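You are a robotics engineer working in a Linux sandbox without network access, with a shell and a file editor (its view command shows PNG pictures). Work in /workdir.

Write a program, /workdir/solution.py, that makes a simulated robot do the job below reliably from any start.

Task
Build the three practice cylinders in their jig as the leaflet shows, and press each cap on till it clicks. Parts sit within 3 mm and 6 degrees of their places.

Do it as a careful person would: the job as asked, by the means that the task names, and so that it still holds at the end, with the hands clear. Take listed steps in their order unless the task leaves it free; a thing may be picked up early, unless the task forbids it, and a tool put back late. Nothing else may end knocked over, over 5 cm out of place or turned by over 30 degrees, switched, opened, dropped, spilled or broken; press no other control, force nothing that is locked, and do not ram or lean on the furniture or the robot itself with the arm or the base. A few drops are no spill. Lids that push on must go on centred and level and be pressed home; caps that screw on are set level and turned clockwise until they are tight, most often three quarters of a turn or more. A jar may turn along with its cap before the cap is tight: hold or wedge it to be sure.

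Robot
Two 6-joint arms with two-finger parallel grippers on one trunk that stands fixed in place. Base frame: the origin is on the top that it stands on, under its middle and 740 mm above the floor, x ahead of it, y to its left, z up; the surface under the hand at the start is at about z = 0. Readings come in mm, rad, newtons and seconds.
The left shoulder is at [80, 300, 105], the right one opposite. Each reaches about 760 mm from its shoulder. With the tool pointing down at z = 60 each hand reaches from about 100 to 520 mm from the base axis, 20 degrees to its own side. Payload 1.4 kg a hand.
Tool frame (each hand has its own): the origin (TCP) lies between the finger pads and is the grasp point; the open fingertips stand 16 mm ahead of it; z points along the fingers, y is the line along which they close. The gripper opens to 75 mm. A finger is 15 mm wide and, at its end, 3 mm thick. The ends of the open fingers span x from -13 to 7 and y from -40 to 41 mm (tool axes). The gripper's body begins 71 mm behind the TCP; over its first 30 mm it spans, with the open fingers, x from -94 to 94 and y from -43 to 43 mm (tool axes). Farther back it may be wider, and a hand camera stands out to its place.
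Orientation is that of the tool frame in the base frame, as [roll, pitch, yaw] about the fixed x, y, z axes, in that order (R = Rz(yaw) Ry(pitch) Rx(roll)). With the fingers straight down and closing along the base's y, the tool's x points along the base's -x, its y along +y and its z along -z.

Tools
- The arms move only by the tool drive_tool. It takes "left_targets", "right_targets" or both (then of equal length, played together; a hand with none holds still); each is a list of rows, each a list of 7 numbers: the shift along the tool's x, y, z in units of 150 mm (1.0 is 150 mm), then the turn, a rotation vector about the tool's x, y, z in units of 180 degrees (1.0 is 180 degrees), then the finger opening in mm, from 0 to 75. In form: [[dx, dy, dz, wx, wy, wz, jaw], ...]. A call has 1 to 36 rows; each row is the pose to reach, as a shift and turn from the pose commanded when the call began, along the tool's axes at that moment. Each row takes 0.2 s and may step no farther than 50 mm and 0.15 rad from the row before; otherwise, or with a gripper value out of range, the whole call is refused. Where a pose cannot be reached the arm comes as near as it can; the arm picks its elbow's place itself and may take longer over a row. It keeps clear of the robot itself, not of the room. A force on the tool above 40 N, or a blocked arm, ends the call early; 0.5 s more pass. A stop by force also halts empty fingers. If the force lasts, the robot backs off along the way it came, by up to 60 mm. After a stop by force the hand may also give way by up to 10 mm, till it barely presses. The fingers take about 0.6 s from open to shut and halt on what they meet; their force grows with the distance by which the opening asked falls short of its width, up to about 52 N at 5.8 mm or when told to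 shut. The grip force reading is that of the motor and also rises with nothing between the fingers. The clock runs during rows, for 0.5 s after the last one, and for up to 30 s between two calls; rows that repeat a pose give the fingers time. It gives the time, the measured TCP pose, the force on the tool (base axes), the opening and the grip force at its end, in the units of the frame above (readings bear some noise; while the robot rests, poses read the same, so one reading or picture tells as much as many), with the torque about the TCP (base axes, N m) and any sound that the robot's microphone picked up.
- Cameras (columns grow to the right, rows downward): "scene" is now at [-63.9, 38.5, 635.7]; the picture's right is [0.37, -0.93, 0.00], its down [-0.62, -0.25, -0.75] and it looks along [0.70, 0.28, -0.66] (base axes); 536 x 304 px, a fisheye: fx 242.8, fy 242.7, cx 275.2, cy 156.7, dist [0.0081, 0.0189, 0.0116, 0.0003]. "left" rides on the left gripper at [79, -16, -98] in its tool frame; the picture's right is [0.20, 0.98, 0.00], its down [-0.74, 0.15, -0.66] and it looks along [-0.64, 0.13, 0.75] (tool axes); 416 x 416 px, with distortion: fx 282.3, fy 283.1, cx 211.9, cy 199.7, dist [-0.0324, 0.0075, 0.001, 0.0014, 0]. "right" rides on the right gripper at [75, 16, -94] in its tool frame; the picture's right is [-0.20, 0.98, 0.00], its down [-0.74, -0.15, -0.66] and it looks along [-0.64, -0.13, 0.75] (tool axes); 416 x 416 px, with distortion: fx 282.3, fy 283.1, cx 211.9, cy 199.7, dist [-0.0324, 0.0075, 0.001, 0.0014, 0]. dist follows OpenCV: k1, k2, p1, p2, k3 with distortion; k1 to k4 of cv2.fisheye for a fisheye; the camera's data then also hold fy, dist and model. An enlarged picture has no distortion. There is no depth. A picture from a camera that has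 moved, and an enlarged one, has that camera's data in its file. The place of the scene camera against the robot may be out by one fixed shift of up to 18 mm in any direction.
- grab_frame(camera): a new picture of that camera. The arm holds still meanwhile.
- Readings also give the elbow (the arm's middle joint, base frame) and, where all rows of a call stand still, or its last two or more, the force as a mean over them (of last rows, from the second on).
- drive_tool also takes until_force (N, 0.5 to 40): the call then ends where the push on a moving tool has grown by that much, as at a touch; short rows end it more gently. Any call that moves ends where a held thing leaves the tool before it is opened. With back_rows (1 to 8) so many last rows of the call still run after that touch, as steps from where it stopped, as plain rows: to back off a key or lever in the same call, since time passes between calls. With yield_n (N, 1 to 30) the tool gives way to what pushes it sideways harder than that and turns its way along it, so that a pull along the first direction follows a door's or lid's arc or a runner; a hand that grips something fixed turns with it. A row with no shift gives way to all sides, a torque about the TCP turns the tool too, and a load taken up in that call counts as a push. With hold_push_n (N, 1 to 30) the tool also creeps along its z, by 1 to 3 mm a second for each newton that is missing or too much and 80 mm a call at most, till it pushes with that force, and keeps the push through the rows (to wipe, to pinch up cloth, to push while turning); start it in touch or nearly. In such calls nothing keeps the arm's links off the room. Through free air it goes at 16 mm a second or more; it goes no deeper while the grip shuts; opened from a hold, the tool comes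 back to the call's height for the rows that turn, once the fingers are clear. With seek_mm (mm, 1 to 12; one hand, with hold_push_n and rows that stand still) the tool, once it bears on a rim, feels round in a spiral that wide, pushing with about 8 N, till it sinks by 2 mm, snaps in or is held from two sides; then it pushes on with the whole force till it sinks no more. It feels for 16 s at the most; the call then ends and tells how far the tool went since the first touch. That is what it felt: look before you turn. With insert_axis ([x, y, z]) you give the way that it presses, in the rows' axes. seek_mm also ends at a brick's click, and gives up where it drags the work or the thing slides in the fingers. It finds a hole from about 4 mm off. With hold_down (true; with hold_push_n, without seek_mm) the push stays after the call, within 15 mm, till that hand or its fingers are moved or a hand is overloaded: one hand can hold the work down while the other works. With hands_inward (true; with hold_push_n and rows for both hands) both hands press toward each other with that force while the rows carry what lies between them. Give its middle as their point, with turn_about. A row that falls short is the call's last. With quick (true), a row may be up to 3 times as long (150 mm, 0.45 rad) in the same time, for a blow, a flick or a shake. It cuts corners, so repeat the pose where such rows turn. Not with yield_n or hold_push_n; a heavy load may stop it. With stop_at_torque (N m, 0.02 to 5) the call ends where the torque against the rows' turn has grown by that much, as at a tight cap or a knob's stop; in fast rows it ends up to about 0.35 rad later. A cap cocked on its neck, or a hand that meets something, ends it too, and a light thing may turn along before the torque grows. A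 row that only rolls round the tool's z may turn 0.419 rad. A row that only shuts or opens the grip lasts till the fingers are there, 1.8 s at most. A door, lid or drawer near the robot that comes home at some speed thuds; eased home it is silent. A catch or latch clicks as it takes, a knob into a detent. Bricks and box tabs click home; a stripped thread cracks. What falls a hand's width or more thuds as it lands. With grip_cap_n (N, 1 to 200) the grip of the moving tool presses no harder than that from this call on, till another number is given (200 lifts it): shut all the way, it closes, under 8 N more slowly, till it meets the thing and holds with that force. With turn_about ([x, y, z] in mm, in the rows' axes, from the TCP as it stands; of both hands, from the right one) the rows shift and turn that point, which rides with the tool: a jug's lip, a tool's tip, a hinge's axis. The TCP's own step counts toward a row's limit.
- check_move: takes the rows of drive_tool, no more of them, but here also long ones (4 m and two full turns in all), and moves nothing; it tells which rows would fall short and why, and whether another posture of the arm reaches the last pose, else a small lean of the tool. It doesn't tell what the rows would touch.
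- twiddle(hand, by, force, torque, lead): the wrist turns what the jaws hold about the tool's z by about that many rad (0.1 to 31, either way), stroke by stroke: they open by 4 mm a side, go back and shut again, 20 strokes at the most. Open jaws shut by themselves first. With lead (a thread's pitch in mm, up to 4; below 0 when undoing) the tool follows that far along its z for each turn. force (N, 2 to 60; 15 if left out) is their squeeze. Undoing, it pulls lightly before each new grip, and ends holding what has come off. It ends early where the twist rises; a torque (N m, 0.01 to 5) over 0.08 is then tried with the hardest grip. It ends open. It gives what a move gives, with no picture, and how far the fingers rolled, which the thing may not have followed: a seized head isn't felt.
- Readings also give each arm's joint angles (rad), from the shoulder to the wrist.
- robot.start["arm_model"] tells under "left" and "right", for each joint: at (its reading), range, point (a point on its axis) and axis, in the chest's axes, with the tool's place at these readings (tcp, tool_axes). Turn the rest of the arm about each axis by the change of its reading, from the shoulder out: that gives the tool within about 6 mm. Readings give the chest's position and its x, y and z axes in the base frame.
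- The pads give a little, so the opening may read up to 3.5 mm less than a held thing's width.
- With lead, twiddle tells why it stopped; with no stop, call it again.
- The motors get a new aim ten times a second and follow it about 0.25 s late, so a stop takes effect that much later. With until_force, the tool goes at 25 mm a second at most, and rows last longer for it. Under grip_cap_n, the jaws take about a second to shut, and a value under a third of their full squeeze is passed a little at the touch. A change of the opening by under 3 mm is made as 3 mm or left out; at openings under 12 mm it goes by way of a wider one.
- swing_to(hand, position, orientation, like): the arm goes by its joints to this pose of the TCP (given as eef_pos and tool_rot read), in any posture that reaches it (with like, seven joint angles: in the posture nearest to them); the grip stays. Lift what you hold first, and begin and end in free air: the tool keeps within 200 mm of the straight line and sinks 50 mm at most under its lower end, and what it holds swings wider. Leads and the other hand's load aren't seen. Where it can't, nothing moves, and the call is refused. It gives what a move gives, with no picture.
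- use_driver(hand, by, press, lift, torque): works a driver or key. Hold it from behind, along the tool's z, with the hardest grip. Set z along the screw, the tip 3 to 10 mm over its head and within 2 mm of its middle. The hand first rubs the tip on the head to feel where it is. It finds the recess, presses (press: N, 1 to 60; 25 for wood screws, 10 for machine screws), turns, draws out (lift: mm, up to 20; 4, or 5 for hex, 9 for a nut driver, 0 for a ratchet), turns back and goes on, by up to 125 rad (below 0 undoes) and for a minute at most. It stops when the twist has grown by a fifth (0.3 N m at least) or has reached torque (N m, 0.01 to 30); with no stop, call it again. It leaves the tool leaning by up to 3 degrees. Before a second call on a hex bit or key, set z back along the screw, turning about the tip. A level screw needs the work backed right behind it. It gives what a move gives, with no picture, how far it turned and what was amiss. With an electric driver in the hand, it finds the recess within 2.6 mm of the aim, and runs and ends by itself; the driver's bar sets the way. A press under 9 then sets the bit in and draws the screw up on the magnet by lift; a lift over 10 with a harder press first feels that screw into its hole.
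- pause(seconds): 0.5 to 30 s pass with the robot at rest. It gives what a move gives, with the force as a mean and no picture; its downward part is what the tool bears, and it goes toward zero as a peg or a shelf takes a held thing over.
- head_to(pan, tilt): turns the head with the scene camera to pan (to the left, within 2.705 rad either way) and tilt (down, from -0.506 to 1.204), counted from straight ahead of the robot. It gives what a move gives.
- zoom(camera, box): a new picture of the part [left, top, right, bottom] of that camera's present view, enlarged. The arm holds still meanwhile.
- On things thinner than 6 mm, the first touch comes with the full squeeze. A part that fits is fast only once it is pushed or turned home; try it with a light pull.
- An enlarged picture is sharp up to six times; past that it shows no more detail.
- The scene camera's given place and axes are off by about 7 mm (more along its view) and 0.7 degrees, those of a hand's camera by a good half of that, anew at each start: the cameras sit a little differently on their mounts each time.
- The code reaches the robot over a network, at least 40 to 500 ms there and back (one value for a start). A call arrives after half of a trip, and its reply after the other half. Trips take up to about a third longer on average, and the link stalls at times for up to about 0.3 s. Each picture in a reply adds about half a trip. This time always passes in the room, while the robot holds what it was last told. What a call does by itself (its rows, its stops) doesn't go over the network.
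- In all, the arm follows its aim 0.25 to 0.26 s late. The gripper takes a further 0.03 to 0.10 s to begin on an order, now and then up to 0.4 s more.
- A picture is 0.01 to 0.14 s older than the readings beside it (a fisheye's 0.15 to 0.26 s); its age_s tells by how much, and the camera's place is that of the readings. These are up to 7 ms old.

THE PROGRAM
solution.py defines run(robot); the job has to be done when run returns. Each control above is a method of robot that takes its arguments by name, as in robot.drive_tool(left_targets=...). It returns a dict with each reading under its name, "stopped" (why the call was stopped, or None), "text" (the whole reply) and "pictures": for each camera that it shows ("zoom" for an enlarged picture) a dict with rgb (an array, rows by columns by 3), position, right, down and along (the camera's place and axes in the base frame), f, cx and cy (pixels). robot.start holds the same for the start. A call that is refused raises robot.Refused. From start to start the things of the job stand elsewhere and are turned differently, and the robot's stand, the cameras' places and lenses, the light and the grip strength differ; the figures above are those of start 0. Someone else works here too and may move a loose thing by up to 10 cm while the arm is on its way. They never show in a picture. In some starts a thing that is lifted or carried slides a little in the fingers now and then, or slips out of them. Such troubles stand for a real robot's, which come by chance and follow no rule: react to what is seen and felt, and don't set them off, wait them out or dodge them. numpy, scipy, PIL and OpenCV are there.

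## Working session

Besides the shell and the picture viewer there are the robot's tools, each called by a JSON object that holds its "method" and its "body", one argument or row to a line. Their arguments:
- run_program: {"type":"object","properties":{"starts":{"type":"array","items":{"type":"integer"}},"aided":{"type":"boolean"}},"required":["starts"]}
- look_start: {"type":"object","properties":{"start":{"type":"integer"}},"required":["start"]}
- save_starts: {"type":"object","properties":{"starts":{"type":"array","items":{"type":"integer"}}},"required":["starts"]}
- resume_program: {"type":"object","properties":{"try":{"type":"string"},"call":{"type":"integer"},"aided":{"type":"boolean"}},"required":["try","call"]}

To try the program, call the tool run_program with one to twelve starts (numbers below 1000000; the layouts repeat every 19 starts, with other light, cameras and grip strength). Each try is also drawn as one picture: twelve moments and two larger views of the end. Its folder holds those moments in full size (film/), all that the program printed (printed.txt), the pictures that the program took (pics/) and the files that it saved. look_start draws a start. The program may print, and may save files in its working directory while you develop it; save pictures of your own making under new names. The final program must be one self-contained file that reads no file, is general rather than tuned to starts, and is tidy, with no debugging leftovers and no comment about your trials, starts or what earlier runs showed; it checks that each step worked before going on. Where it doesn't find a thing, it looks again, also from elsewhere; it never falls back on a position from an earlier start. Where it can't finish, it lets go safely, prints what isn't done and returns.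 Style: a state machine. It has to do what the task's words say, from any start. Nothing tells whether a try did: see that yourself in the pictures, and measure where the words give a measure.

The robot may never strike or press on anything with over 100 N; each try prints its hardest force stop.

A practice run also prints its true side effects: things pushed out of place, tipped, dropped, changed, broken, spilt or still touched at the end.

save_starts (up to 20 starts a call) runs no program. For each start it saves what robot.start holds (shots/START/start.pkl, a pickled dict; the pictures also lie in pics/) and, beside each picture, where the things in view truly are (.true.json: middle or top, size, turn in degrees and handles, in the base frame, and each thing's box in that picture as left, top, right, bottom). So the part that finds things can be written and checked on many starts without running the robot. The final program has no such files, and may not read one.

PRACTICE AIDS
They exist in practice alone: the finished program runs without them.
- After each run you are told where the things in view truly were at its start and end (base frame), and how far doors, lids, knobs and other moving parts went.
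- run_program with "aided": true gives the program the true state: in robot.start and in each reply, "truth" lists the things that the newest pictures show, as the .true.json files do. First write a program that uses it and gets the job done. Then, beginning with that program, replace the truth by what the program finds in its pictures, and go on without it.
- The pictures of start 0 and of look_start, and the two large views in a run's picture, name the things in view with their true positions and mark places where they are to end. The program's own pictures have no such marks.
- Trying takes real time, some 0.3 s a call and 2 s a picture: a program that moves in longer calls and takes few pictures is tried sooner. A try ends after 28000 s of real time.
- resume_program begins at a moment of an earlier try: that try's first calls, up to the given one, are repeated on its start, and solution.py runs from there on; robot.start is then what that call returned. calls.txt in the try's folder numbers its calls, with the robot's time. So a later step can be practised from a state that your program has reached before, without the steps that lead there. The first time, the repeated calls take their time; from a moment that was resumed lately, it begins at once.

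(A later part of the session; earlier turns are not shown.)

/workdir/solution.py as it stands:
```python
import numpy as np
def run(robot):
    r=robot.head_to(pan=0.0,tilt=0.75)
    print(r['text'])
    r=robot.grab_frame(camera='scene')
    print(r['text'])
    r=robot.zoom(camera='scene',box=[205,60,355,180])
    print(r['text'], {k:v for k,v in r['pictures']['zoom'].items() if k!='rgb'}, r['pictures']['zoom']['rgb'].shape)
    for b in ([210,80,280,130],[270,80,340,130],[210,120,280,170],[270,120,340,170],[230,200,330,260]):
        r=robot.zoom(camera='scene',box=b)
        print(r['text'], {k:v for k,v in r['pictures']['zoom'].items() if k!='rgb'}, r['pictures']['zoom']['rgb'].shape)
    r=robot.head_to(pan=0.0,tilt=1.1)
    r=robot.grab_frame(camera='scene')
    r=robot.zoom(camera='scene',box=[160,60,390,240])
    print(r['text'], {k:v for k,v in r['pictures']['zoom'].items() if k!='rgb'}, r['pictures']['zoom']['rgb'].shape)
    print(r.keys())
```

View /workdir/pics/leaf.png

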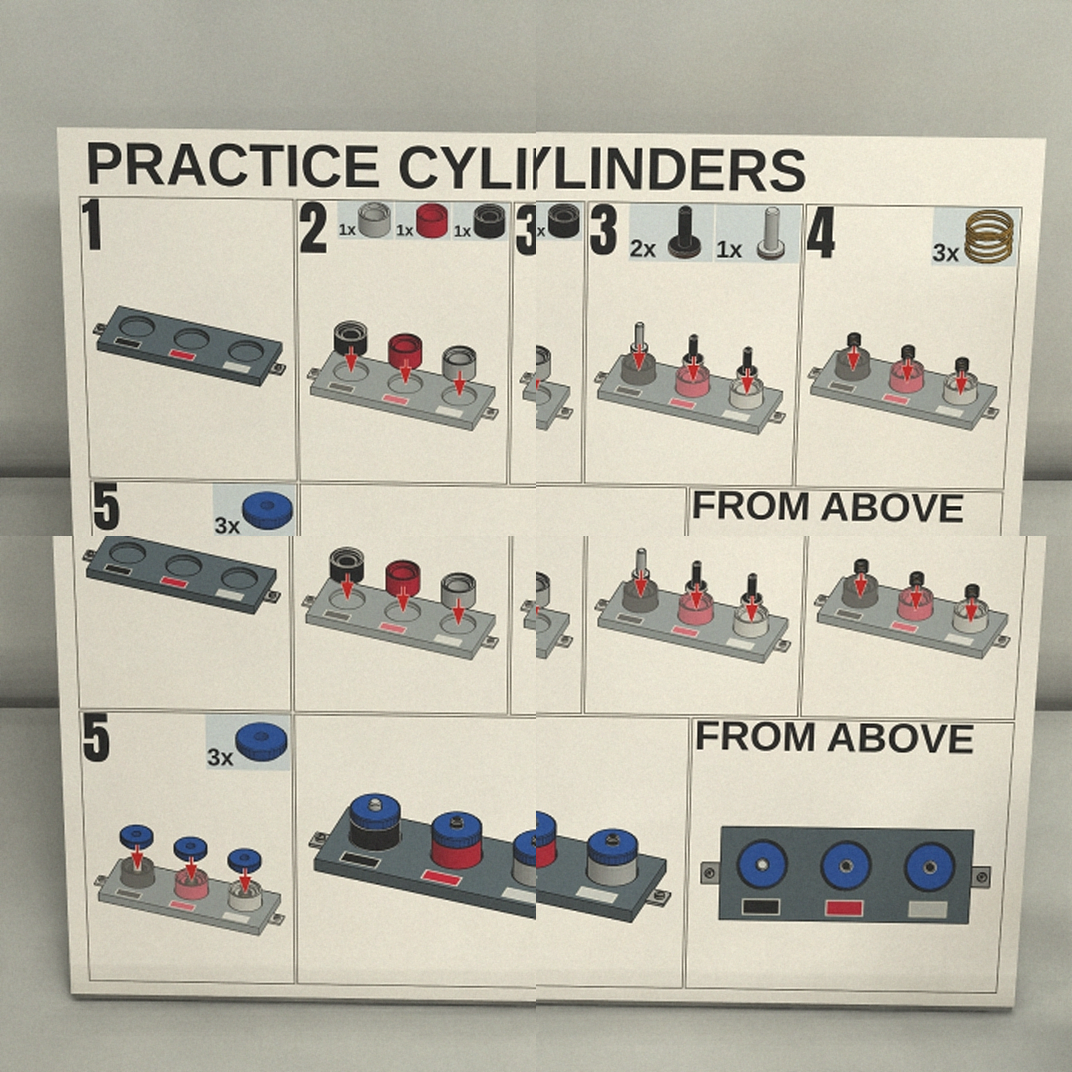

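View /workdir/runs/003_start1/pics/008_zoom.png

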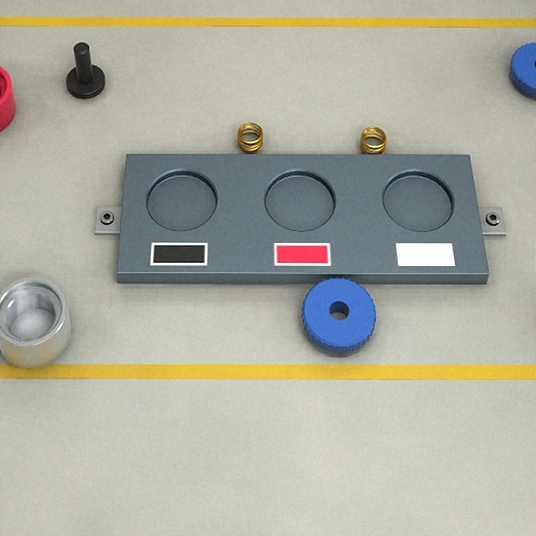

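```bash
cd /workdir; python3 -c "
import json,glob,pickle
from PIL import Image
for s in range(19):
    seen={}
    for c in ('scene','left','right'):
        for t in json.load(open(f'shots/{s}/pics/000_{c}.true.json'))['things']:
            seen[(t['name'],tuple(t['centre']))]=t
    d=pickle.load(open(f'shots/{s}/start.pkl','rb'))
    print(s, d['left_eef_pos'], d['right_eef_pos'], d['head pan, tilt'], d['chest position'], {c:(p['f'],p['rgb'].shape[:2]) for c,p in d['pictures'].items()})
    for n in sorted(set(k[0] for k in seen)):
        if any(w in n for w in ('cylinder','piston','jig')):
            print('   ',n,[ (int(k[1][0]),int(k[1][1]),int(k[1][2])) for k in seen if k[0]==n])
    print('    others',sorted(set(k[0] for k in seen if not any(w in k[0] for w in ('cylinder','piston','jig')))))
ims=[Image.open(f'shots/{s}/pics/000_scene.png') for s in range(19)]
for k in range(2):
  o=Image.new('RGB',(536*3,304*4))
  for i,m in enumerate(ims[k*12:k*12+12]): o.paste(m,((i%3)*536,(i//3)*304))
  o.save(f'pics/all{k}.png')
"
```

```text
0 [398.2, 297.2, 131.9] [397.7, -297.9, 131.0] [0.38, 0.724] [0.2, -0.2, 105.1] {'scene': (242.8, (304, 536)), 'right': (282.3, (416, 416)), 'left': (282.3, (416, 416))}
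    cylinder cap [(253, -201, 7), (156, -89, 7), (240, -119, 7)]
    cylinder housing [(447, -104, 13), (318, 222, 13), (388, 175, 13)]
    large piston [(394, -183, 19), (214, 80, 19)]
    piston spring [(188, -241, 6), (409, -232, 6), (473, -208, 6)]
    small piston [(137, 186, 19)]
    others ['blanking block', 'seal plate', 'solenoid valve', 'valve coil']
1 [398.8, 297.2, 129.3] [399.2, -298.1, 130.9] [0.04, 0.794] [-0.1, -0.1, 105.0] {'scene': (242.8, (304, 536)), 'right': (282.3, (416, 416)), 'left': (282.3, (416, 416))}
    cylinder cap [(265, -201, 7), (262, -59, 7), (433, -202, 7)]
    cylinder housing [(324, 235, 13), (404, 159, 13), (255, 108, 13)]
    large piston [(427, 96, 19), (151, 245, 19)]
    piston spring [(316, -321, 6)]
    small piston [(286, 181, 19)]
    others ['blanking block', 'seal plate', 'solenoid valve', 'valve coil']
2 [398.3, 297.0, 132.3] [398.5, -297.9, 131.2] [-0.049, 1.025] [0.1, 0.1, 105.0] {'scene': (242.8, (304, 536)), 'right': (282.3, (416, 416)), 'left': (282.3, (416, 416))}
    cylinder cap [(478, -181, 7), (265, -137, 7), (225, -343, 7)]
    cylinder housing [(468, 105, 13), (152, 10, 13), (149, -183, 13)]
    cylinder leaflet [(661, -264, 133)]
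    large piston [(430, -34, 19), (480, 4, 19)]
    piston spring [(497, -332, 6), (405, -242, 6)]
    small piston [(347, 136, 19)]
    others ['seal plate', 'solenoid valve']
3 [398.8, 297.3, 132.8] [398.4, -297.7, 130.9] [0.262, 0.773] [0.1, 0.1, 105.0] {'scene': (242.8, (304, 536)), 'right': (282.3, (416, 416)), 'left': (282.3, (416, 416))}
    cylinder cap [(440, -257, 7), (467, -164, 7), (315, -285, 7)]
    cylinder housing [(455, 162, 13), (424, -46, 13), (170, 197, 13)]
    cylinder leaflet [(644, -33, 133)]
    large piston [(267, 109, 19), (120, 131, 19)]
    small piston [(256, -120, 19)]
    others ['blanking block', 'seal plate', 'solenoid valve', 'valve coil']
4 [398.6, 297.3, 128.9] [397.5, -297.5, 129.7] [-0.272, 1.086] [-0.1, -0.1, 105.1] {'scene': (242.8, (304, 536)), 'right': (282.3, (416, 416)), 'left': (282.3, (416, 416))}
    cylinder cap [(477, -145, 7), (281, -247, 7), (451, -243, 7)]
    cylinder housing [(402, -21, 13), (234, -57, 13), (357, 113, 13)]
    cylinder leaflet [(664, -118, 133)]
    large piston [(216, 182, 19), (496, 66, 19)]
    piston spring [(400, -132, 6), (460, -317, 6)]
    small piston [(218, 84, 19)]
    others ['blanking block', 'seal plate', 'solenoid valve', 'valve coil']
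5 [399.7, 297.4, 114.5] [397.5, -297.5, 131.5] [0.197, 0.78] [-0.1, -0.0, 105.0] {'scene': (242.8, (304, 536)), 'right': (282.3, (416, 416)), 'left': (282.3, (416, 416))}
    cylinder cap [(289, -289, 7), (483, -94, 7), (94, -123, 7)]
    cylinder housing [(403, -36, 13), (252, 120, 13), (417, 130, 13)]
    cylinder leaflet [(644, -35, 133)]
    large piston [(156, 211, 19), (172, 31, 19)]
    small piston [(402, 251, 19)]
    others ['blanking block', 'seal plate', 'solenoid valve', 'valve coil']
6 [398.3, 297.6, 134.3] [396.9, -297.7, 131.2] [-0.517, 1.201] [0.0, -0.0, 105.0] {'scene': (242.8, (304, 536)), 'right': (282.3, (416, 416)), 'left': (282.3, (416, 416))}
    cylinder cap [(223, -146, 7), (224, -249, 7), (201, -460, 7)]
    cylinder housing [(427, -67, 13), (379, -296, 13), (382, 206, 13)]
    cylinder leaflet [(671, -148, 133)]
    large piston [(163, -56, 19), (481, 65, 19)]
    piston spring [(485, -332, 6)]
    small piston [(403, 64, 19)]
    others ['seal plate', 'solenoid valve']
7 [397.6, 297.1, 132.0] [398.3, -297.7, 130.9] [0.267, 0.681] [0.1, -0.1, 104.8] {'scene': (242.8, (304, 536)), 'right': (282.3, (416, 416)), 'left': (282.3, (416, 416))}
    cylinder cap [(324, -160, 7), (250, -60, 7), (158, -219, 7)]
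    cylinder housing [(265, 218, 13), (413, 136, 13), (558, 282, 13)]
    large piston [(208, 62, 19), (481, 234, 19)]
    small piston [(181, 17, 19)]
    others ['blanking block', 'seal plate', 'solenoid valve', 'valve coil']
8 [396.7, 297.5, 132.5] [399.5, -297.0, 130.9] [-0.543, 1.201] [-0.0, 0.1, 105.0] {'scene': (242.8, (304, 536)), 'right': (282.3, (416, 416)), 'left': (282.3, (416, 416))}
    cylinder cap [(134, -160, 7), (356, -372, 7), (497, -229, 7)]
    cylinder housing [(119, -33, 13), (609, 164, 13), (336, 151, 13)]
    cylinder leaflet [(644, -171, 133)]
    large piston [(391, -10, 19), (104, 70, 19)]
    piston spring [(404, -278, 6)]
    small piston [(491, -43, 19)]
    others ['blanking block', 'seal plate', 'solenoid valve', 'valve coil']
9 [397.8, 297.7, 131.8] [397.9, -297.7, 131.1] [-0.075, 1.075] [-0.0, -0.1, 105.1] {'scene': (242.8, (304, 536)), 'right': (282.3, (416, 416)), 'left': (282.3, (416, 416))}
    cylinder cap [(183, -138, 7), (179, 24, 7), (359, -66, 7)]
    cylinder housing [(381, 190, 13), (277, 263, 13), (389, 124, 13)]
    large piston [(431, 280, 19), (445, 409, 19)]
    small piston [(383, 19, 19)]
    others ['blanking block', 'seal plate', 'solenoid valve', 'valve coil']
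10 [399.9, 297.1, 108.0] [398.0, -297.2, 131.1] [-0.354, 0.873] [-0.1, -0.0, 105.0] {'scene': (242.8, (304, 536)), 'right': (282.3, (416, 416)), 'left': (282.3, (416, 416))}
    cylinder cap [(479, -352, 7), (191, -246, 7), (451, -226, 7)]
    cylinder housing [(253, 3, 13), (96, 131, 13), (362, 161, 13)]
    cylinder leaflet [(649, -151, 133)]
    large piston [(259, 130, 19), (409, -133, 19)]
    small piston [(418, 246, 19)]
    others ['blanking block', 'seal plate', 'solenoid valve']
11 [398.1, 297.4, 131.4] [399.1, -296.8, 131.0] [-0.342, 1.201] [-0.1, -0.1, 104.9] {'scene': (242.8, (304, 536)), 'right': (282.3, (416, 416)), 'left': (282.3, (416, 416))}
    cylinder cap [(232, -209, 7), (437, -365, 7)]
    cylinder housing [(391, -95, 13), (377, 246, 13), (178, -110, 13)]
    cylinder leaflet [(608, -81, 133)]
    large piston [(216, 63, 19), (352, 141, 19)]
    small piston [(449, 97, 19)]
    others ['seal plate', 'solenoid valve']
12 [397.0, 297.2, 132.9] [398.2, -297.1, 131.1] [0.138, 1.138] [-0.0, 0.0, 105.0] {'scene': (242.8, (304, 536)), 'right': (282.3, (416, 416)), 'left': (282.3, (416, 416))}
    cylinder cap [(224, 35, 7), (466, 117, 7), (392, -64, 7)]
    cylinder housing [(216, 198, 13), (550, 353, 13), (225, 129, 13)]
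    large piston [(360, 236, 19), (294, 397, 19)]
    small piston [(424, 170, 19)]
    others ['blanking block', 'seal plate', 'solenoid valve', 'valve coil']
13 [397.9, 297.7, 131.8] [398.5, -297.5, 130.9] [0.028, 0.937] [-0.1, -0.1, 105.1] {'scene': (242.8, (304, 536)), 'right': (282.3, (416, 416)), 'left': (282.3, (416, 416))}
    cylinder cap [(166, -24, 7), (178, -354, 7), (336, -338, 7)]
    cylinder housing [(442, 139, 13), (343, 196, 13), (454, -265, 13)]
    cylinder leaflet [(647, 15, 133)]
    large piston [(405, -114, 19), (263, -203, 19)]
    piston spring [(478, -319, 6)]
    small piston [(259, -26, 19)]
    others ['blanking block', 'seal plate', 'solenoid valve', 'valve coil']
14 [398.1, 297.5, 135.1] [398.5, -297.2, 130.9] [0.276, 0.86] [0.1, 0.1, 104.8] {'scene': (242.8, (304, 536)), 'right': (282.3, (416, 416)), 'left': (282.3, (416, 416))}
    cylinder cap [(409, -219, 7), (144, -270, 7), (445, -141, 7)]
    cylinder housing [(326, 304, 13), (181, 79, 13), (177, -1, 13)]
    large piston [(417, 392, 19), (203, 280, 19)]
    piston spring [(502, 154, 6)]
    small piston [(459, 59, 19)]
    others ['blanking block', 'seal plate', 'solenoid valve', 'valve coil']
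15 [397.4, 297.5, 132.6] [398.8, -297.1, 130.7] [0.136, 0.665] [-0.0, -0.0, 104.9] {'scene': (242.8, (304, 536)), 'right': (282.3, (416, 416)), 'left': (282.3, (416, 416))}
    cylinder cap [(351, -183, 7), (439, 25, 7), (424, -128, 7)]
    cylinder housing [(379, 230, 13), (448, 202, 13), (158, -51, 13)]
    large piston [(437, 322, 19), (491, 315, 19)]
    piston spring [(581, -144, 6), (364, -282, 6)]
    small piston [(322, 260, 19)]
    others ['blanking block', 'seal plate', 'solenoid valve', 'valve coil']
16 [398.7, 297.0, 128.7] [398.5, -297.9, 131.0] [0.504, 1.201] [-0.0, -0.0, 105.0] {'scene': (242.8, (304, 536)), 'right': (282.3, (416, 416)), 'left': (282.3, (416, 416))}
    cylinder cap [(436, -181, 7), (255, -7, 7), (385, 168, 7)]
    cylinder housing [(392, 330, 13), (246, 222, 13), (147, 84, 13)]
    large piston [(473, 344, 19)]
    small piston [(426, 217, 19)]
    others ['blanking block', 'seal plate', 'solenoid valve', 'valve coil']
17 [398.9, 298.9, 127.3] [399.7, -297.5, 130.4] [-0.426, 1.201] [0.1, 0.1, 105.0] {'scene': (242.8, (304, 536)), 'right': (282.3, (416, 416)), 'left': (282.3, (416, 416))}
    cylinder cap [(190, -239, 7), (211, -99, 7), (349, -236, 7)]
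    cylinder housing [(431, -182, 13), (492, -41, 13), (259, 3, 13)]
    large piston [(491, 153, 19), (131, 233, 19)]
    piston spring [(367, -291, 6)]
    small piston [(361, 291, 19)]
    others ['blanking block', 'seal plate', 'solenoid valve', 'valve coil']
18 [398.7, 297.3, 130.7] [397.4, -297.5, 129.8] [0.361, 1.201] [-0.0, -0.1, 104.9] {'scene': (242.8, (304, 536)), 'right': (282.3, (416, 416)), 'left': (282.3, (416, 416))}
    cylinder cap [(525, -275, 7), (283, -206, 7), (441, -79, 7)]
    cylinder housing [(502, 115, 13), (299, 192, 13), (258, 257, 13)]
    large piston [(359, 267, 19), (398, 346, 19)]
    piston spring [(402, -163, 6)]
    small piston [(444, 192, 19)]
    others ['blanking block', 'seal plate', 'solenoid valve', 'valve coil']
```

View /workdir/pics/all0.png

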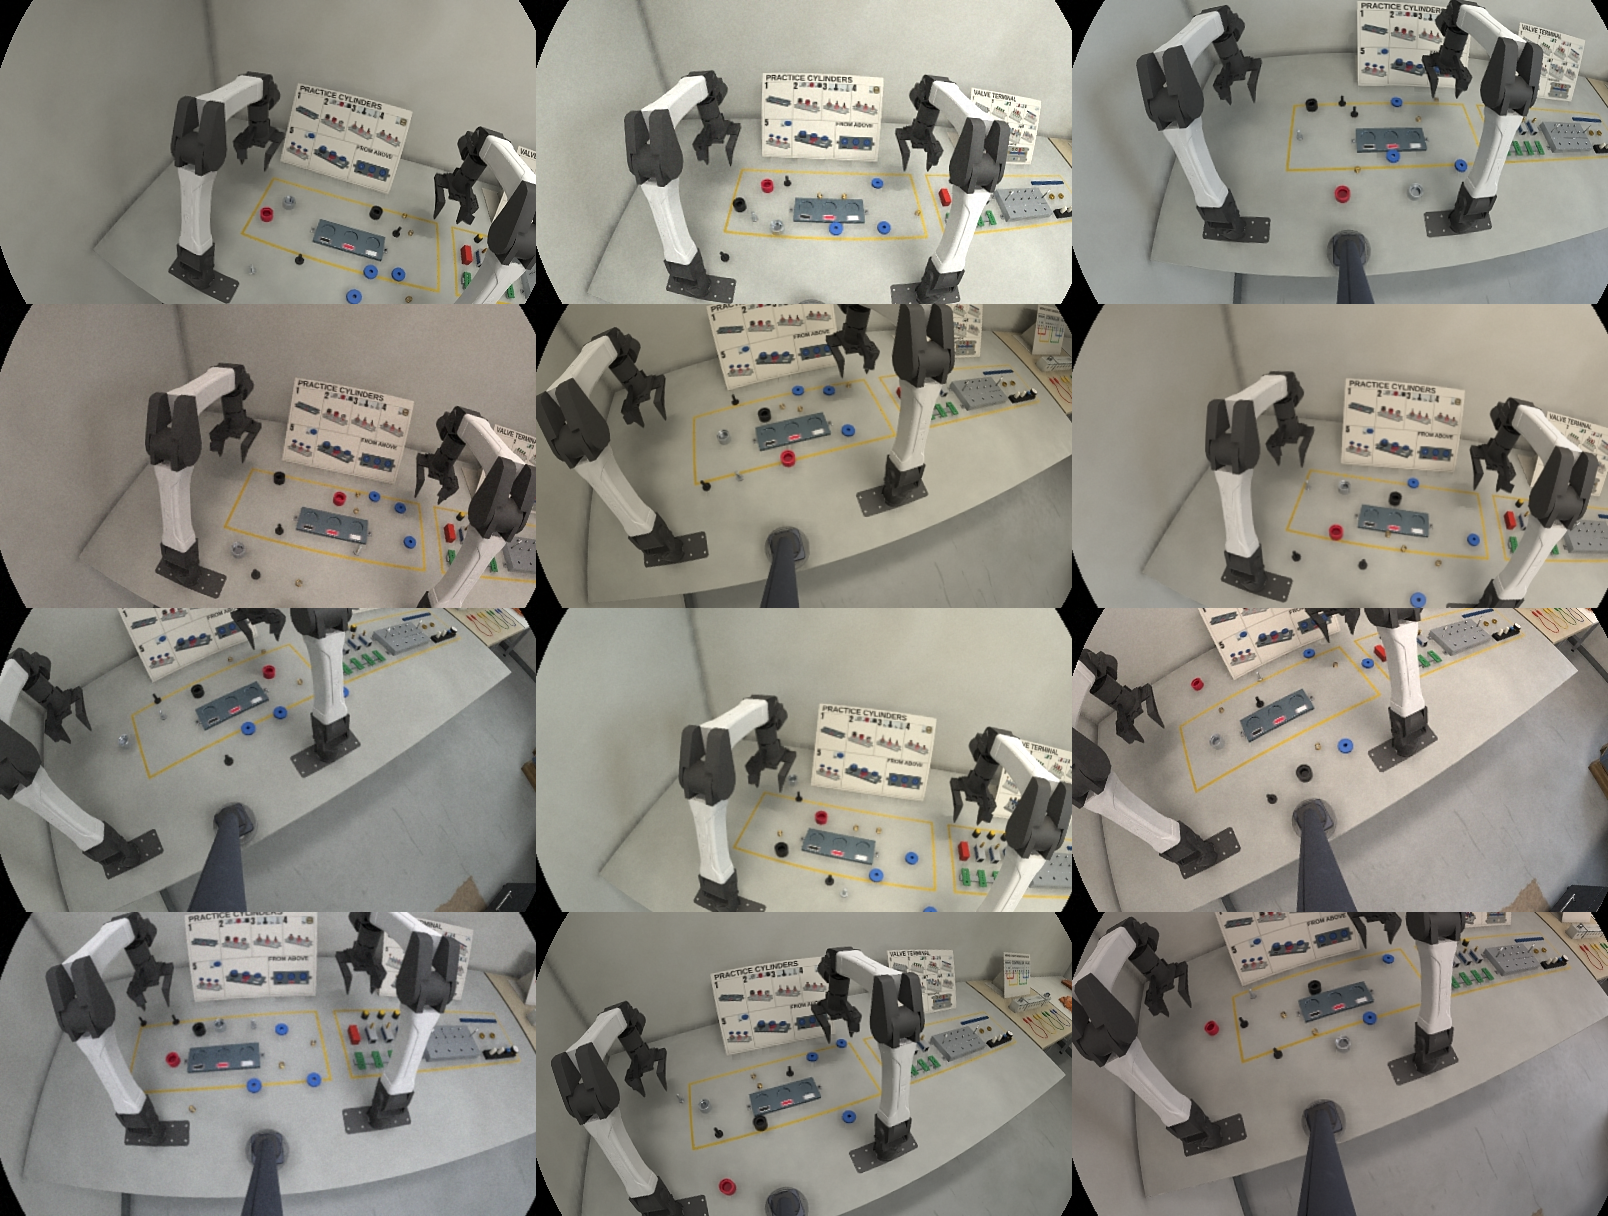

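```bash
cd /workdir; cat > dev_base.py <<'E'
import numpy as np, pickle, time
from scipy.spatial.transform import Rotation as Rot
np.set_printoptions(precision=2,suppress=True,linewidth=160)
def down(yaw=0.0,lean=0.0):
    return Rot.from_euler('z',yaw).as_matrix()@Rot.from_euler('y',-lean).as_matrix()@np.diag([-1.,1,-1])
class Arm:
    def __init__(s,robot,side,r=None):
        s.robot=robot;s.side=side;s.upd(r or robot.start);s.jaw=75
    def upd(s,r):
        if s.side+'_eef_pos' in r:
            s.r=r;s.p=np.array(r[s.side+'_eef_pos']);s.R=Rot.from_euler('xyz',r[s.side+'_tool_rot']).as_matrix()
            s.F=np.array(r[s.side+'_wrist_force']);s.w=r[s.side+'_grip_width'];s.q=np.array(r[s.side+'_joint angles'])
    def rel(s,dp,dR=np.eye(3),jaw=None,step=30,hold=0,**kw):
        if jaw is not None:s.jaw=jaw
        d=s.R.T@np.array(dp,float);w=s.R.T@Rot.from_matrix(dR).as_rotvec()
        n=int(max(1,np.ceil(np.linalg.norm(d)/step),np.ceil(np.linalg.norm(w)/0.12)))
        rows=[[*(d*(i+1)/n/150),*(w*(i+1)/n/np.pi),s.jaw] for i in range(n)]
        rows+=[rows[-1]]*hold
        r=s.robot.drive_tool(**{s.side+'_targets':[[float(v) for v in x] for x in rows]},**kw);s.upd(r);return r
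    def to(s,p,R=None,**kw):
        R=s.R if R is None else R
        return s.rel(np.array(p)-s.p,R@s.R.T,**kw)
    def err(s,p,R):
        return s.p-np.array(p), np.degrees(Rot.from_matrix(s.R@R.T).as_rotvec())
E
cat > exp.py <<'E'
def run(robot):
    L=Arm(robot,'left');R=Arm(robot,'right')
    log=[]
    def shot(a,box=None):
        r=robot.zoom(camera=a.side,box=box) if box else robot.grab_frame(camera=a.side)
        log.append((a.r,r))
        return r
    t=time.time()
    tgt=[330,0,90];Rt=down(0)
    r=L.to(tgt,Rt); print(r['text'],r.keys(),r['pictures'].keys(),time.time()-t)
    print(L.err(tgt,Rt))
    for i in range(3):
        t=time.time();r=L.to(tgt,Rt);print(L.err(tgt,Rt),L.F,time.time()-t,r['time_s'])
    t=time.time();shot(L);print(time.time()-t)
    r=shot(L,[0,0,416,416]);print(r['text'],{k:v for k,v in r['pictures']['zoom'].items() if k!='rgb'},r['pictures']['zoom']['rgb'].shape)
    for tgt in ([340,-10,50],[270,108,60],[300,181,70],[420,159,60],[340,235,60],[440,96,70]):
        L.to(tgt,Rt);print(L.err(tgt,Rt));L.to(tgt,Rt);print(L.err(tgt,Rt),L.F)
        shot(L);shot(L,[120,20,320,220])
    L.to([400,300,120],Rt)
    for tgt in ([330,-321,50],[280,-201,50]):
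        R.to(tgt,Rt);print(R.err(tgt,Rt));R.to(tgt,Rt);print(R.err(tgt,Rt),R.F)
        shot(R);shot(R,[120,20,320,220])
    R.rel([0,0,0],jaw=0);shot(R)
    print(R.r['text'])
    pickle.dump(log,open('log.pkl','wb'))
E
cat dev_base.py exp.py > solution.py
```

```text
(no output)
```

{"method": "run_program", "body": {
  "starts": [1],
  "aided": true
}}

```text
start 1: the program ran to its end; ended at 34 s after 41 calls; force stops 0; side effects: none; picture: runs/004_start1/film.png
truly, at the start (base frame, mm): cylinder housing middle [324.0, 235.0, 13.0], turned 109.0 degrees; small piston middle [286.0, 181.0, 19.0], turned 173.0 degrees; cylinder housing middle [404.0, 159.0, 13.0], turned -86.0 degrees; large piston middle [427.0, 96.0, 19.0], turned 112.0 degrees; cylinder housing middle [255.0, 108.0, 13.0], turned 20.0 degrees; large piston middle [151.0, 245.0, 19.0], turned -79.0 degrees; piston spring middle [316.0, -321.0, 6.0], turned 153.0 degrees; cylinder cap middle [265.0, -201.0, 7.0], turned 88.0 degrees; cylinder cap middle [262.0, -59.0, 7.0], turned -50.0 degrees; cylinder cap middle [433.0, -202.0, 7.0], turned -129.0 degrees; blanking block middle [370.0, -436.0, 14.0], turned -90.0 degrees; seal plate middle [280.0, -434.0, 12.0], turned -90.0 degrees; solenoid valve middle [370.0, -494.0, 26.0], turned -90.0 degrees; valve coil middle [450.0, -500.0, 14.0], turned -90.0 degrees; valve coil middle [450.0, -560.0, 14.0], turned -90.0 degrees; seal plate middle [280.0, -546.0, 12.0], turned -90.0 degrees
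truly, at the end (base frame, mm): cylinder housing middle [324.0, 235.0, 13.0], turned 109.0 degrees; small piston middle [286.0, 181.0, 19.0], turned 173.0 degrees; piston spring middle [381.0, -11.0, 6.0], turned -50.0 degrees; cylinder housing middle [404.0, 159.0, 13.0], turned -86.0 degrees; large piston middle [427.0, 96.0, 19.0], turned 112.0 degrees; piston spring middle [378.0, -87.0, 6.0], turned -144.0 degrees; cylinder housing middle [255.0, 108.0, 13.0], turned 20.0 degrees; large piston middle [151.0, 245.0, 19.0], turned -79.0 degrees; piston spring middle [316.0, -321.0, 6.0], turned 153.0 degrees; cylinder cap middle [265.0, -201.0, 7.0], turned 88.0 degrees; cylinder cap middle [262.0, -59.0, 7.0], turned -50.0 degrees; cylinder cap middle [433.0, -202.0, 7.0], turned -129.0 degrees; seal plate middle [280.0, -434.0, 12.0], turned -90.0 degrees; blanking block middle [370.0, -436.0, 14.0], turned -90.0 degrees; seal plate middle [280.0, -490.0, 12.0], turned -90.0 degrees; solenoid valve middle [370.0, -494.0, 26.0], turned -90.0 degrees
.32]))
(array([0.5, 0.3, 0. ]), array([ 0.38, -0.  , -0.09])) [0.1 0.2 0.2] 0.9361491203308105 3.7
(array([-0.5,  1.2, -1.6]), array([0.49, 0.17, 0.03])) [ 5.2 -5.   1.7] 0.9416947364807129 4.6
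(array([-0.1, -0.1, -1. ]), array([0.21, 0.  , 0.09])) [ 4.6 -3.1  1.1] 0.600257396697998 5.5
1.6899495124816895
0.97 times; it has an f, cx and cy of its own {'position': array([251.6, -16.5, 186.6]), 'right': array([-0.2 ,  0.98,  0.  ]), 'down': array([0.74, 0.15, 0.66]), 'along': array([ 0.64,  0.14, -0.75]), 'f': 274.3, 'cx': 212.8, 'cy': 200.1, 'age_s': 0.114} (416, 416, 3)
(array([ 1.7, -1. ,  3.9]), array([-0.09, -0.23,  0.21]))
(array([-0.7,  1. , -2.9]), array([0.21, 0.11, 0.21])) [ 4.7 -4.1  1.2]
(array([ 0.5, -0.2,  0.1]), array([-0.03, -0.  ,  0.21]))
(array([-0.2,  0.8, -0.4]), array([-0.03,  0.11, -0.03])) [ 0.  -0.6 -0.1]
(array([ 1.2, -0.3, -1.8]), array([ 0.03, -0.11, -0.03]))
(array([ 0.2,  0.1, -0.2]), array([ 0.03, -0.11, -0.03])) [-0.8  0.8 -1.4]
(array([-0.5, -0.1,  0.7]), array([-0.09, -0.4 , -0.02]))
(array([ 0.1, -0.4,  0.1]), array([-0.38,  0.23,  0.21])) [-5.5  1.7 -1.3]
(array([-0.1, -1. ,  0.6]), array([-0.21,  0.52, -0.09]))
(array([-1. ,  0.8, -0.1]), array([-0.02,  0.17, -0.21])) [ 4.1 -1.1  0.6]
(array([ 0.5, -1.5,  1.1]), array([-0.09, -0.52, -0.44]))
(array([-0.1, -0.3, -0.2]), array([ 0.03, -0.11, -0.32])) [-6.9  2.9 -2. ]
(array([-0.1,  0.3, -1.7]), array([ 0.09, -0.  , -0.09]))
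(array([0.7, 0.9, 0.3]), array([ 0.09,  0.11, -0.09])) [-0.6 -0.2 -2.7]
(array([-1.5,  1.3,  0.9]), array([0.09, 0.52, 0.32]))
(array([-0.7, -0.7, -0.2]), array([-0.21, -0.23, -0.02])) [3.1 2.6 0.5]
time_s: 33.4
left_eef_pos: [399.3, 300.4, 119.6]
left_tool_rot: [3.135, 0.0, -3.126]
left_wrist_force: [2.4, -0.3, 0.3]
left_mean force: [3.0, -0.05, 0.2]
left_wrist_torque: [0.04, -0.06, 0.01]
left_grip_width: 75.0
left_finger_force: 0.2
left_joint angles: [0.0, 0.436, 0.0, 1.312, 1.393, 1.578, 0.017]
left_elbow: [191.9, 300.0, 344.0]
right_eef_pos: [280.0, -202.0, 50.0]
right_tool_rot: [3.142, 0.007, 3.14]
right_wrist_force: [-2.3, -0.6, 0.0]
right_mean force: [-0.04, 0.58, -0.24]
right_wrist_torque: [0.0, 0.0, -0.02]
right_grip_width: 0.0
right_finger_force: 46.1
right_joint angles: [0.356, 0.077, 0.0, 2.047, 1.011, 1.573, 0.358]
right_elbow: [98.2, -286.0, 367.9]
right joints allow a turn about the tool's z of: [1.745, -2.618]
chest position: [-0.1, -0.1, 105.0]
chest axes: [[1.0, 0.0, 0.0], [0.0, 1.0, 0.0], [0.0, 0.0, 1.0]]
head pan, tilt: [0.04, 0.794]
```

```bash
cd /workdir; head -24 runs/004_start1/printed.txt; ls runs/004_start1 runs/004_start1/pics | tr '\n' ' '; cat > mont.py <<'E'
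import sys,cv2,numpy as np,os
def mont(files,out,cols=4,size=None):
    ims=[]
    for f in files:
        m=cv2.imread(f) if isinstance(f,str) else f
        if size: m=cv2.resize(m,(size,int(size*m.shape[0]/m.shape[1])),interpolation=cv2.INTER_AREA)
        m=m.copy()
        if isinstance(f,str): cv2.putText(m,os.path.basename(f)[:-4],(3,14),0,0.5,(0,255,255),1)
        ims.append(m)
    h=max(m.shape[0] for m in ims);w=max(m.shape[1] for m in ims)
    rows=(len(ims)+cols-1)//cols
    o=np.zeros((rows*h,min(cols,len(ims))*w,3),np.uint8)
    for i,m in enumerate(ims): o[i//cols*h:i//cols*h+m.shape[0],i%cols*w:i%cols*w+m.shape[1]]=m
    cv2.imwrite(out,o)
if __name__=='__main__':
    mont(sys.argv[4:],sys.argv[1],int(sys.argv[2]),int(sys.argv[3]) or None)
E
python3 mont.py pics/m.png 4 0 $(ls runs/004_start1/pics/*.png | grep -v 000_ | head -16)
```

```text
time_s: 2.9
left_eef_pos: [329.2, -1.0, 91.2]
left_tool_rot: [-3.13, 0.0, 3.136]
left_wrist_force: [-3.6, 4.2, -2.3]
left_wrist_torque: [-0.07, 0.0, -0.05]
left_grip_width: 75.0
left_finger_force: 0.0
left_joint angles: [0.763, 0.656, 0.0, 1.087, 1.391, 1.562, 0.757]
left_elbow: [191.1, 175.0, 313.9]
right_eef_pos: [399.3, -298.1, 130.9]
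right_tool_rot: [3.138, 0.007, 3.137]
right_wrist_force: [-0.1, -0.1, 1.0]
right_wrist_torque: [0.0, 0.03, 0.02]
right_grip_width: 75.0
right_finger_force: 0.1
right_joint angles: [0.003, 0.433, 0.0, 1.271, 1.429, 1.567, 0.009]
right_elbow: [191.1, -300.0, 344.9]
left joints allow a turn about the tool's z of: [2.967, -1.222]
chest position: [-0.1, -0.1, 105.0]
chest axes: [[1.0, 0.0, 0.0], [0.0, 1.0, 0.0], [0.0, 0.0, 1.0]]
head pan, tilt: [0.04, 0.794] dict_keys(['stopped', 'text', 'time_s', 'left_eef_pos', 'left_tool_rot', 'left_wrist_force', 'left_wrist_torque', 'left_grip_width', 'left_finger_force', 'left_joint angles', 'left_elbow', 'right_eef_pos', 'right_tool_rot', 'right_wrist_force', 'right_wrist_torque', 'right_grip_width', 'right_finger_force', 'right_joint angles', 'right_elbow', "left joints allow a turn about the tool's z of", 'chest position', 'chest axes', 'head pan, tilt', 'truth', 'pictures']) dict_keys([]) 2.0318071842193604
(array([-0.8, -1. ,  1.2]), array([-0.66,  0.  , -0.32]))
(array([0.5, 0.3, 0. ]), array([ 0.38, -0.  , -0.09])) [0.1 0.2 0.2] 0.9361491203308105 3.7
(array([-0.5,  1.2, -1.6]), array([0.49, 0.17, 0.03])) [ 5.2 -5.   1.7] 0.9416947364807129 4.6
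runs/004_start1: calls.txt film film.png log.pkl pics printed.txt solution.py  runs/004_start1/pics: 000_left.json 000_left.png 000_right.json 000_right.png 000_scene.json 000_scene.png 006_left.json 006_left.png 007_zoom.json 007_zoom.png 010_left.json 010_left.png 011_zoom.json 011_zoom.png 015_left.json 015_left.png 016_zoom.json 016_zoom.png 019_left.json 019_left.png 020_zoom.json 020_zoom.png 024_left.json 024_left.png 025_zoom.json 025_zoom.png 028_left.json 028_left.png 029_zoom.json 029_zoom.png 033_left.json 033_left.png 034_zoom.json 034_zoom.png 039_right.json 039_right.png 040_zoom.json 040_zoom.png 043_right.json 043_right.png 044_zoom.json 044_zoom.png 047_right.json 047_right.png 
```

View /workdir/pics/m.png

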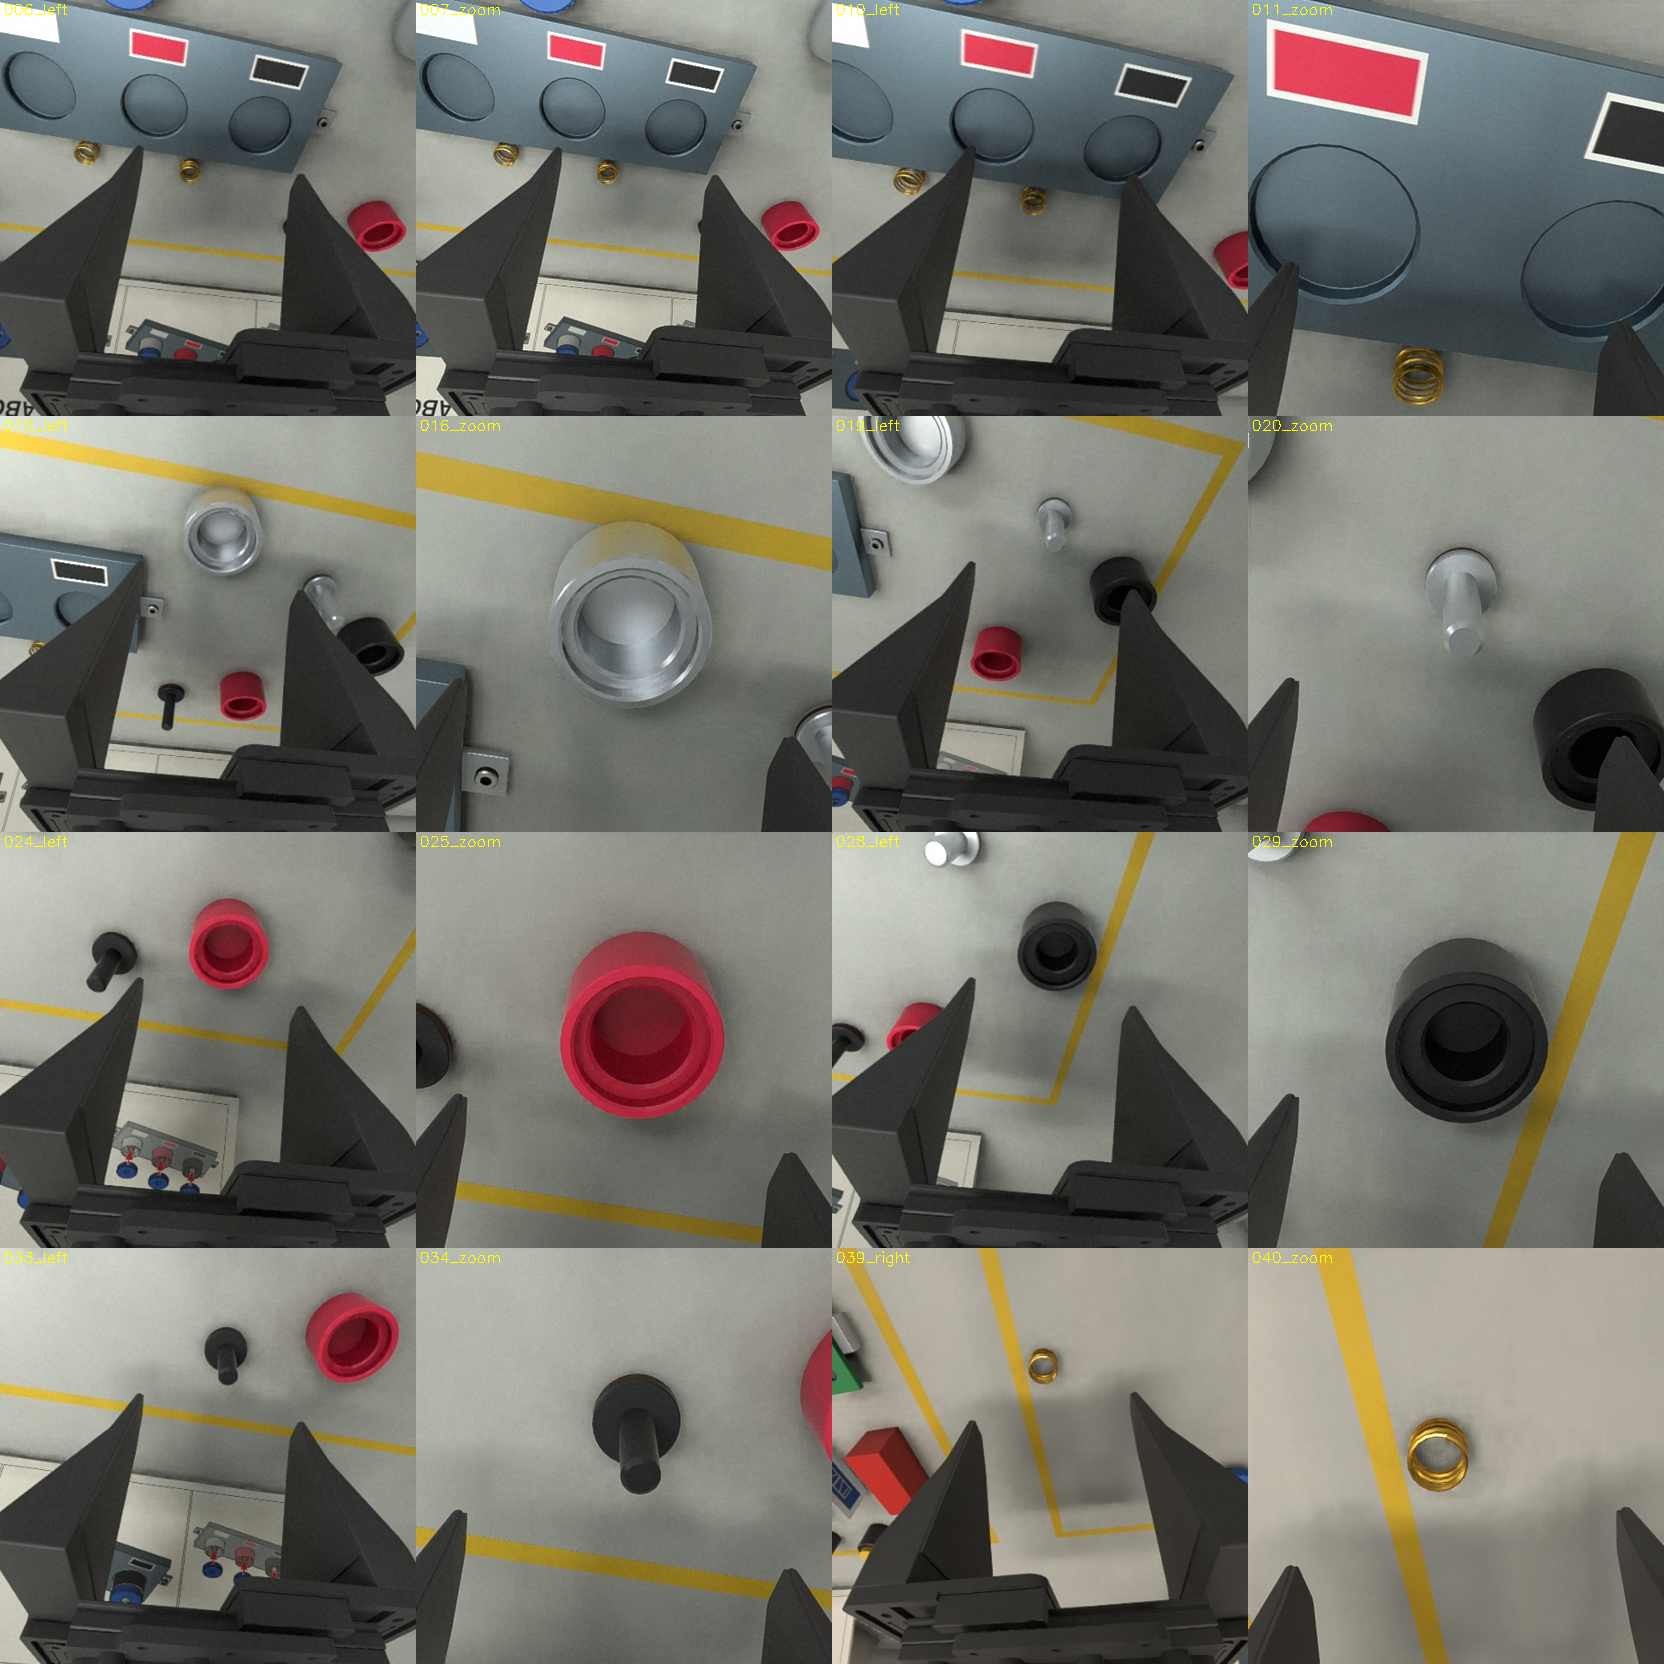

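```bash
cd /workdir; cat > exp.py <<'E'
def run(robot):
    L=Arm(robot,'left');R=Arm(robot,'right')
    log=[]
    def shot(a,box=None,tag=''):
        r=robot.zoom(camera=a.side,box=box) if box else robot.grab_frame(camera=a.side)
        log.append((tag,a.side,a.r,r))
        return r
    def part(a,xy,tag):
        r=shot(a,tag=tag+'_wide')
        ts=[t for t in r['truth'] if np.hypot(t['centre'][0]-xy[0],t['centre'][1]-xy[1])<5 and 'box' in t]
        if not ts: print('no',tag);return
        b=ts[0]['box'];c=[(b[0]+b[2])/2,(b[1]+b[3])/2];h=max(35,0.62*max(b[2]-b[0],b[3]-b[1]))
        shot(a,[c[0]-h,c[1]-h,c[0]+h,c[1]+h],tag)
    def go(a,p,Rm):
        a.to(p,Rm);print(a.err(p,Rm),a.r['stopped'])
    go(R,[350,-215,60],down(0,0.35));part(R,(433,-202),'cap_low')
    go(R,[430,-202,45],down(0,0));part(R,(433,-202),'cap')
    go(R,[470,-202,70],down(0,0));part(R,(433,-202),'cap_top')
    go(R,[300,-321,40],down(0,0.2));part(R,(316,-321),'spring_low')
    go(R,[340,-321,35],down(0,0.0));part(R,(316,-321),'spring')
    go(R,[400,-300,120],down())
    go(L,[330,96,75],down(0,0.4));part(L,(427,96),'lp_low');part(L,(404,159),'red_low')
    go(L,[430,96,62],down(0,0.0));part(L,(427,96),'lp')
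    go(L,[404,159,62],down(0,0.0));part(L,(404,159),'red')
    go(L,[324,235,62],down(0,0.0));part(L,(324,235),'black')
    go(L,[286,181,62],down(0,0.0));part(L,(286,181),'sp')
    go(L,[255,108,62],down(0,0.0));part(L,(255,108),'silver')
    go(L,[215,165,75],down(0,0.35));part(L,(286,181),'sp_low')
    for a,sg in ((L,1),(R,-1)):
        for p,yaw,lean in (([330,30,100],0,0),([330,-30,100],0,0),([330,-90,100],0,0),([330,-30,100],0,0),([330,-30,60],0,0),([330,-30,100],0,0),([360,-30,100],0,0),([330,-30,100],0,0),([330,-30,100],-0.7*sg,0),([330,-30,100],0.7*sg,0),([300,-30,100],0,0.3),([380,-30,120],0,0)):
            go(a,p,down(yaw,lean));shot(a,[0,0,416,416],'jig')
        go(a,[400,300*sg,120],down())
    for a in (L,R):
        for j in (75,40,16,0):
            a.rel([0,0,0],jaw=j,hold=3);shot(a,[100,100,320,320],'fing%d'%j)
    pickle.dump(log,open('log.pkl','wb'))
E
cat dev_base.py exp.py > solution.py
```

```text
(no output)
```

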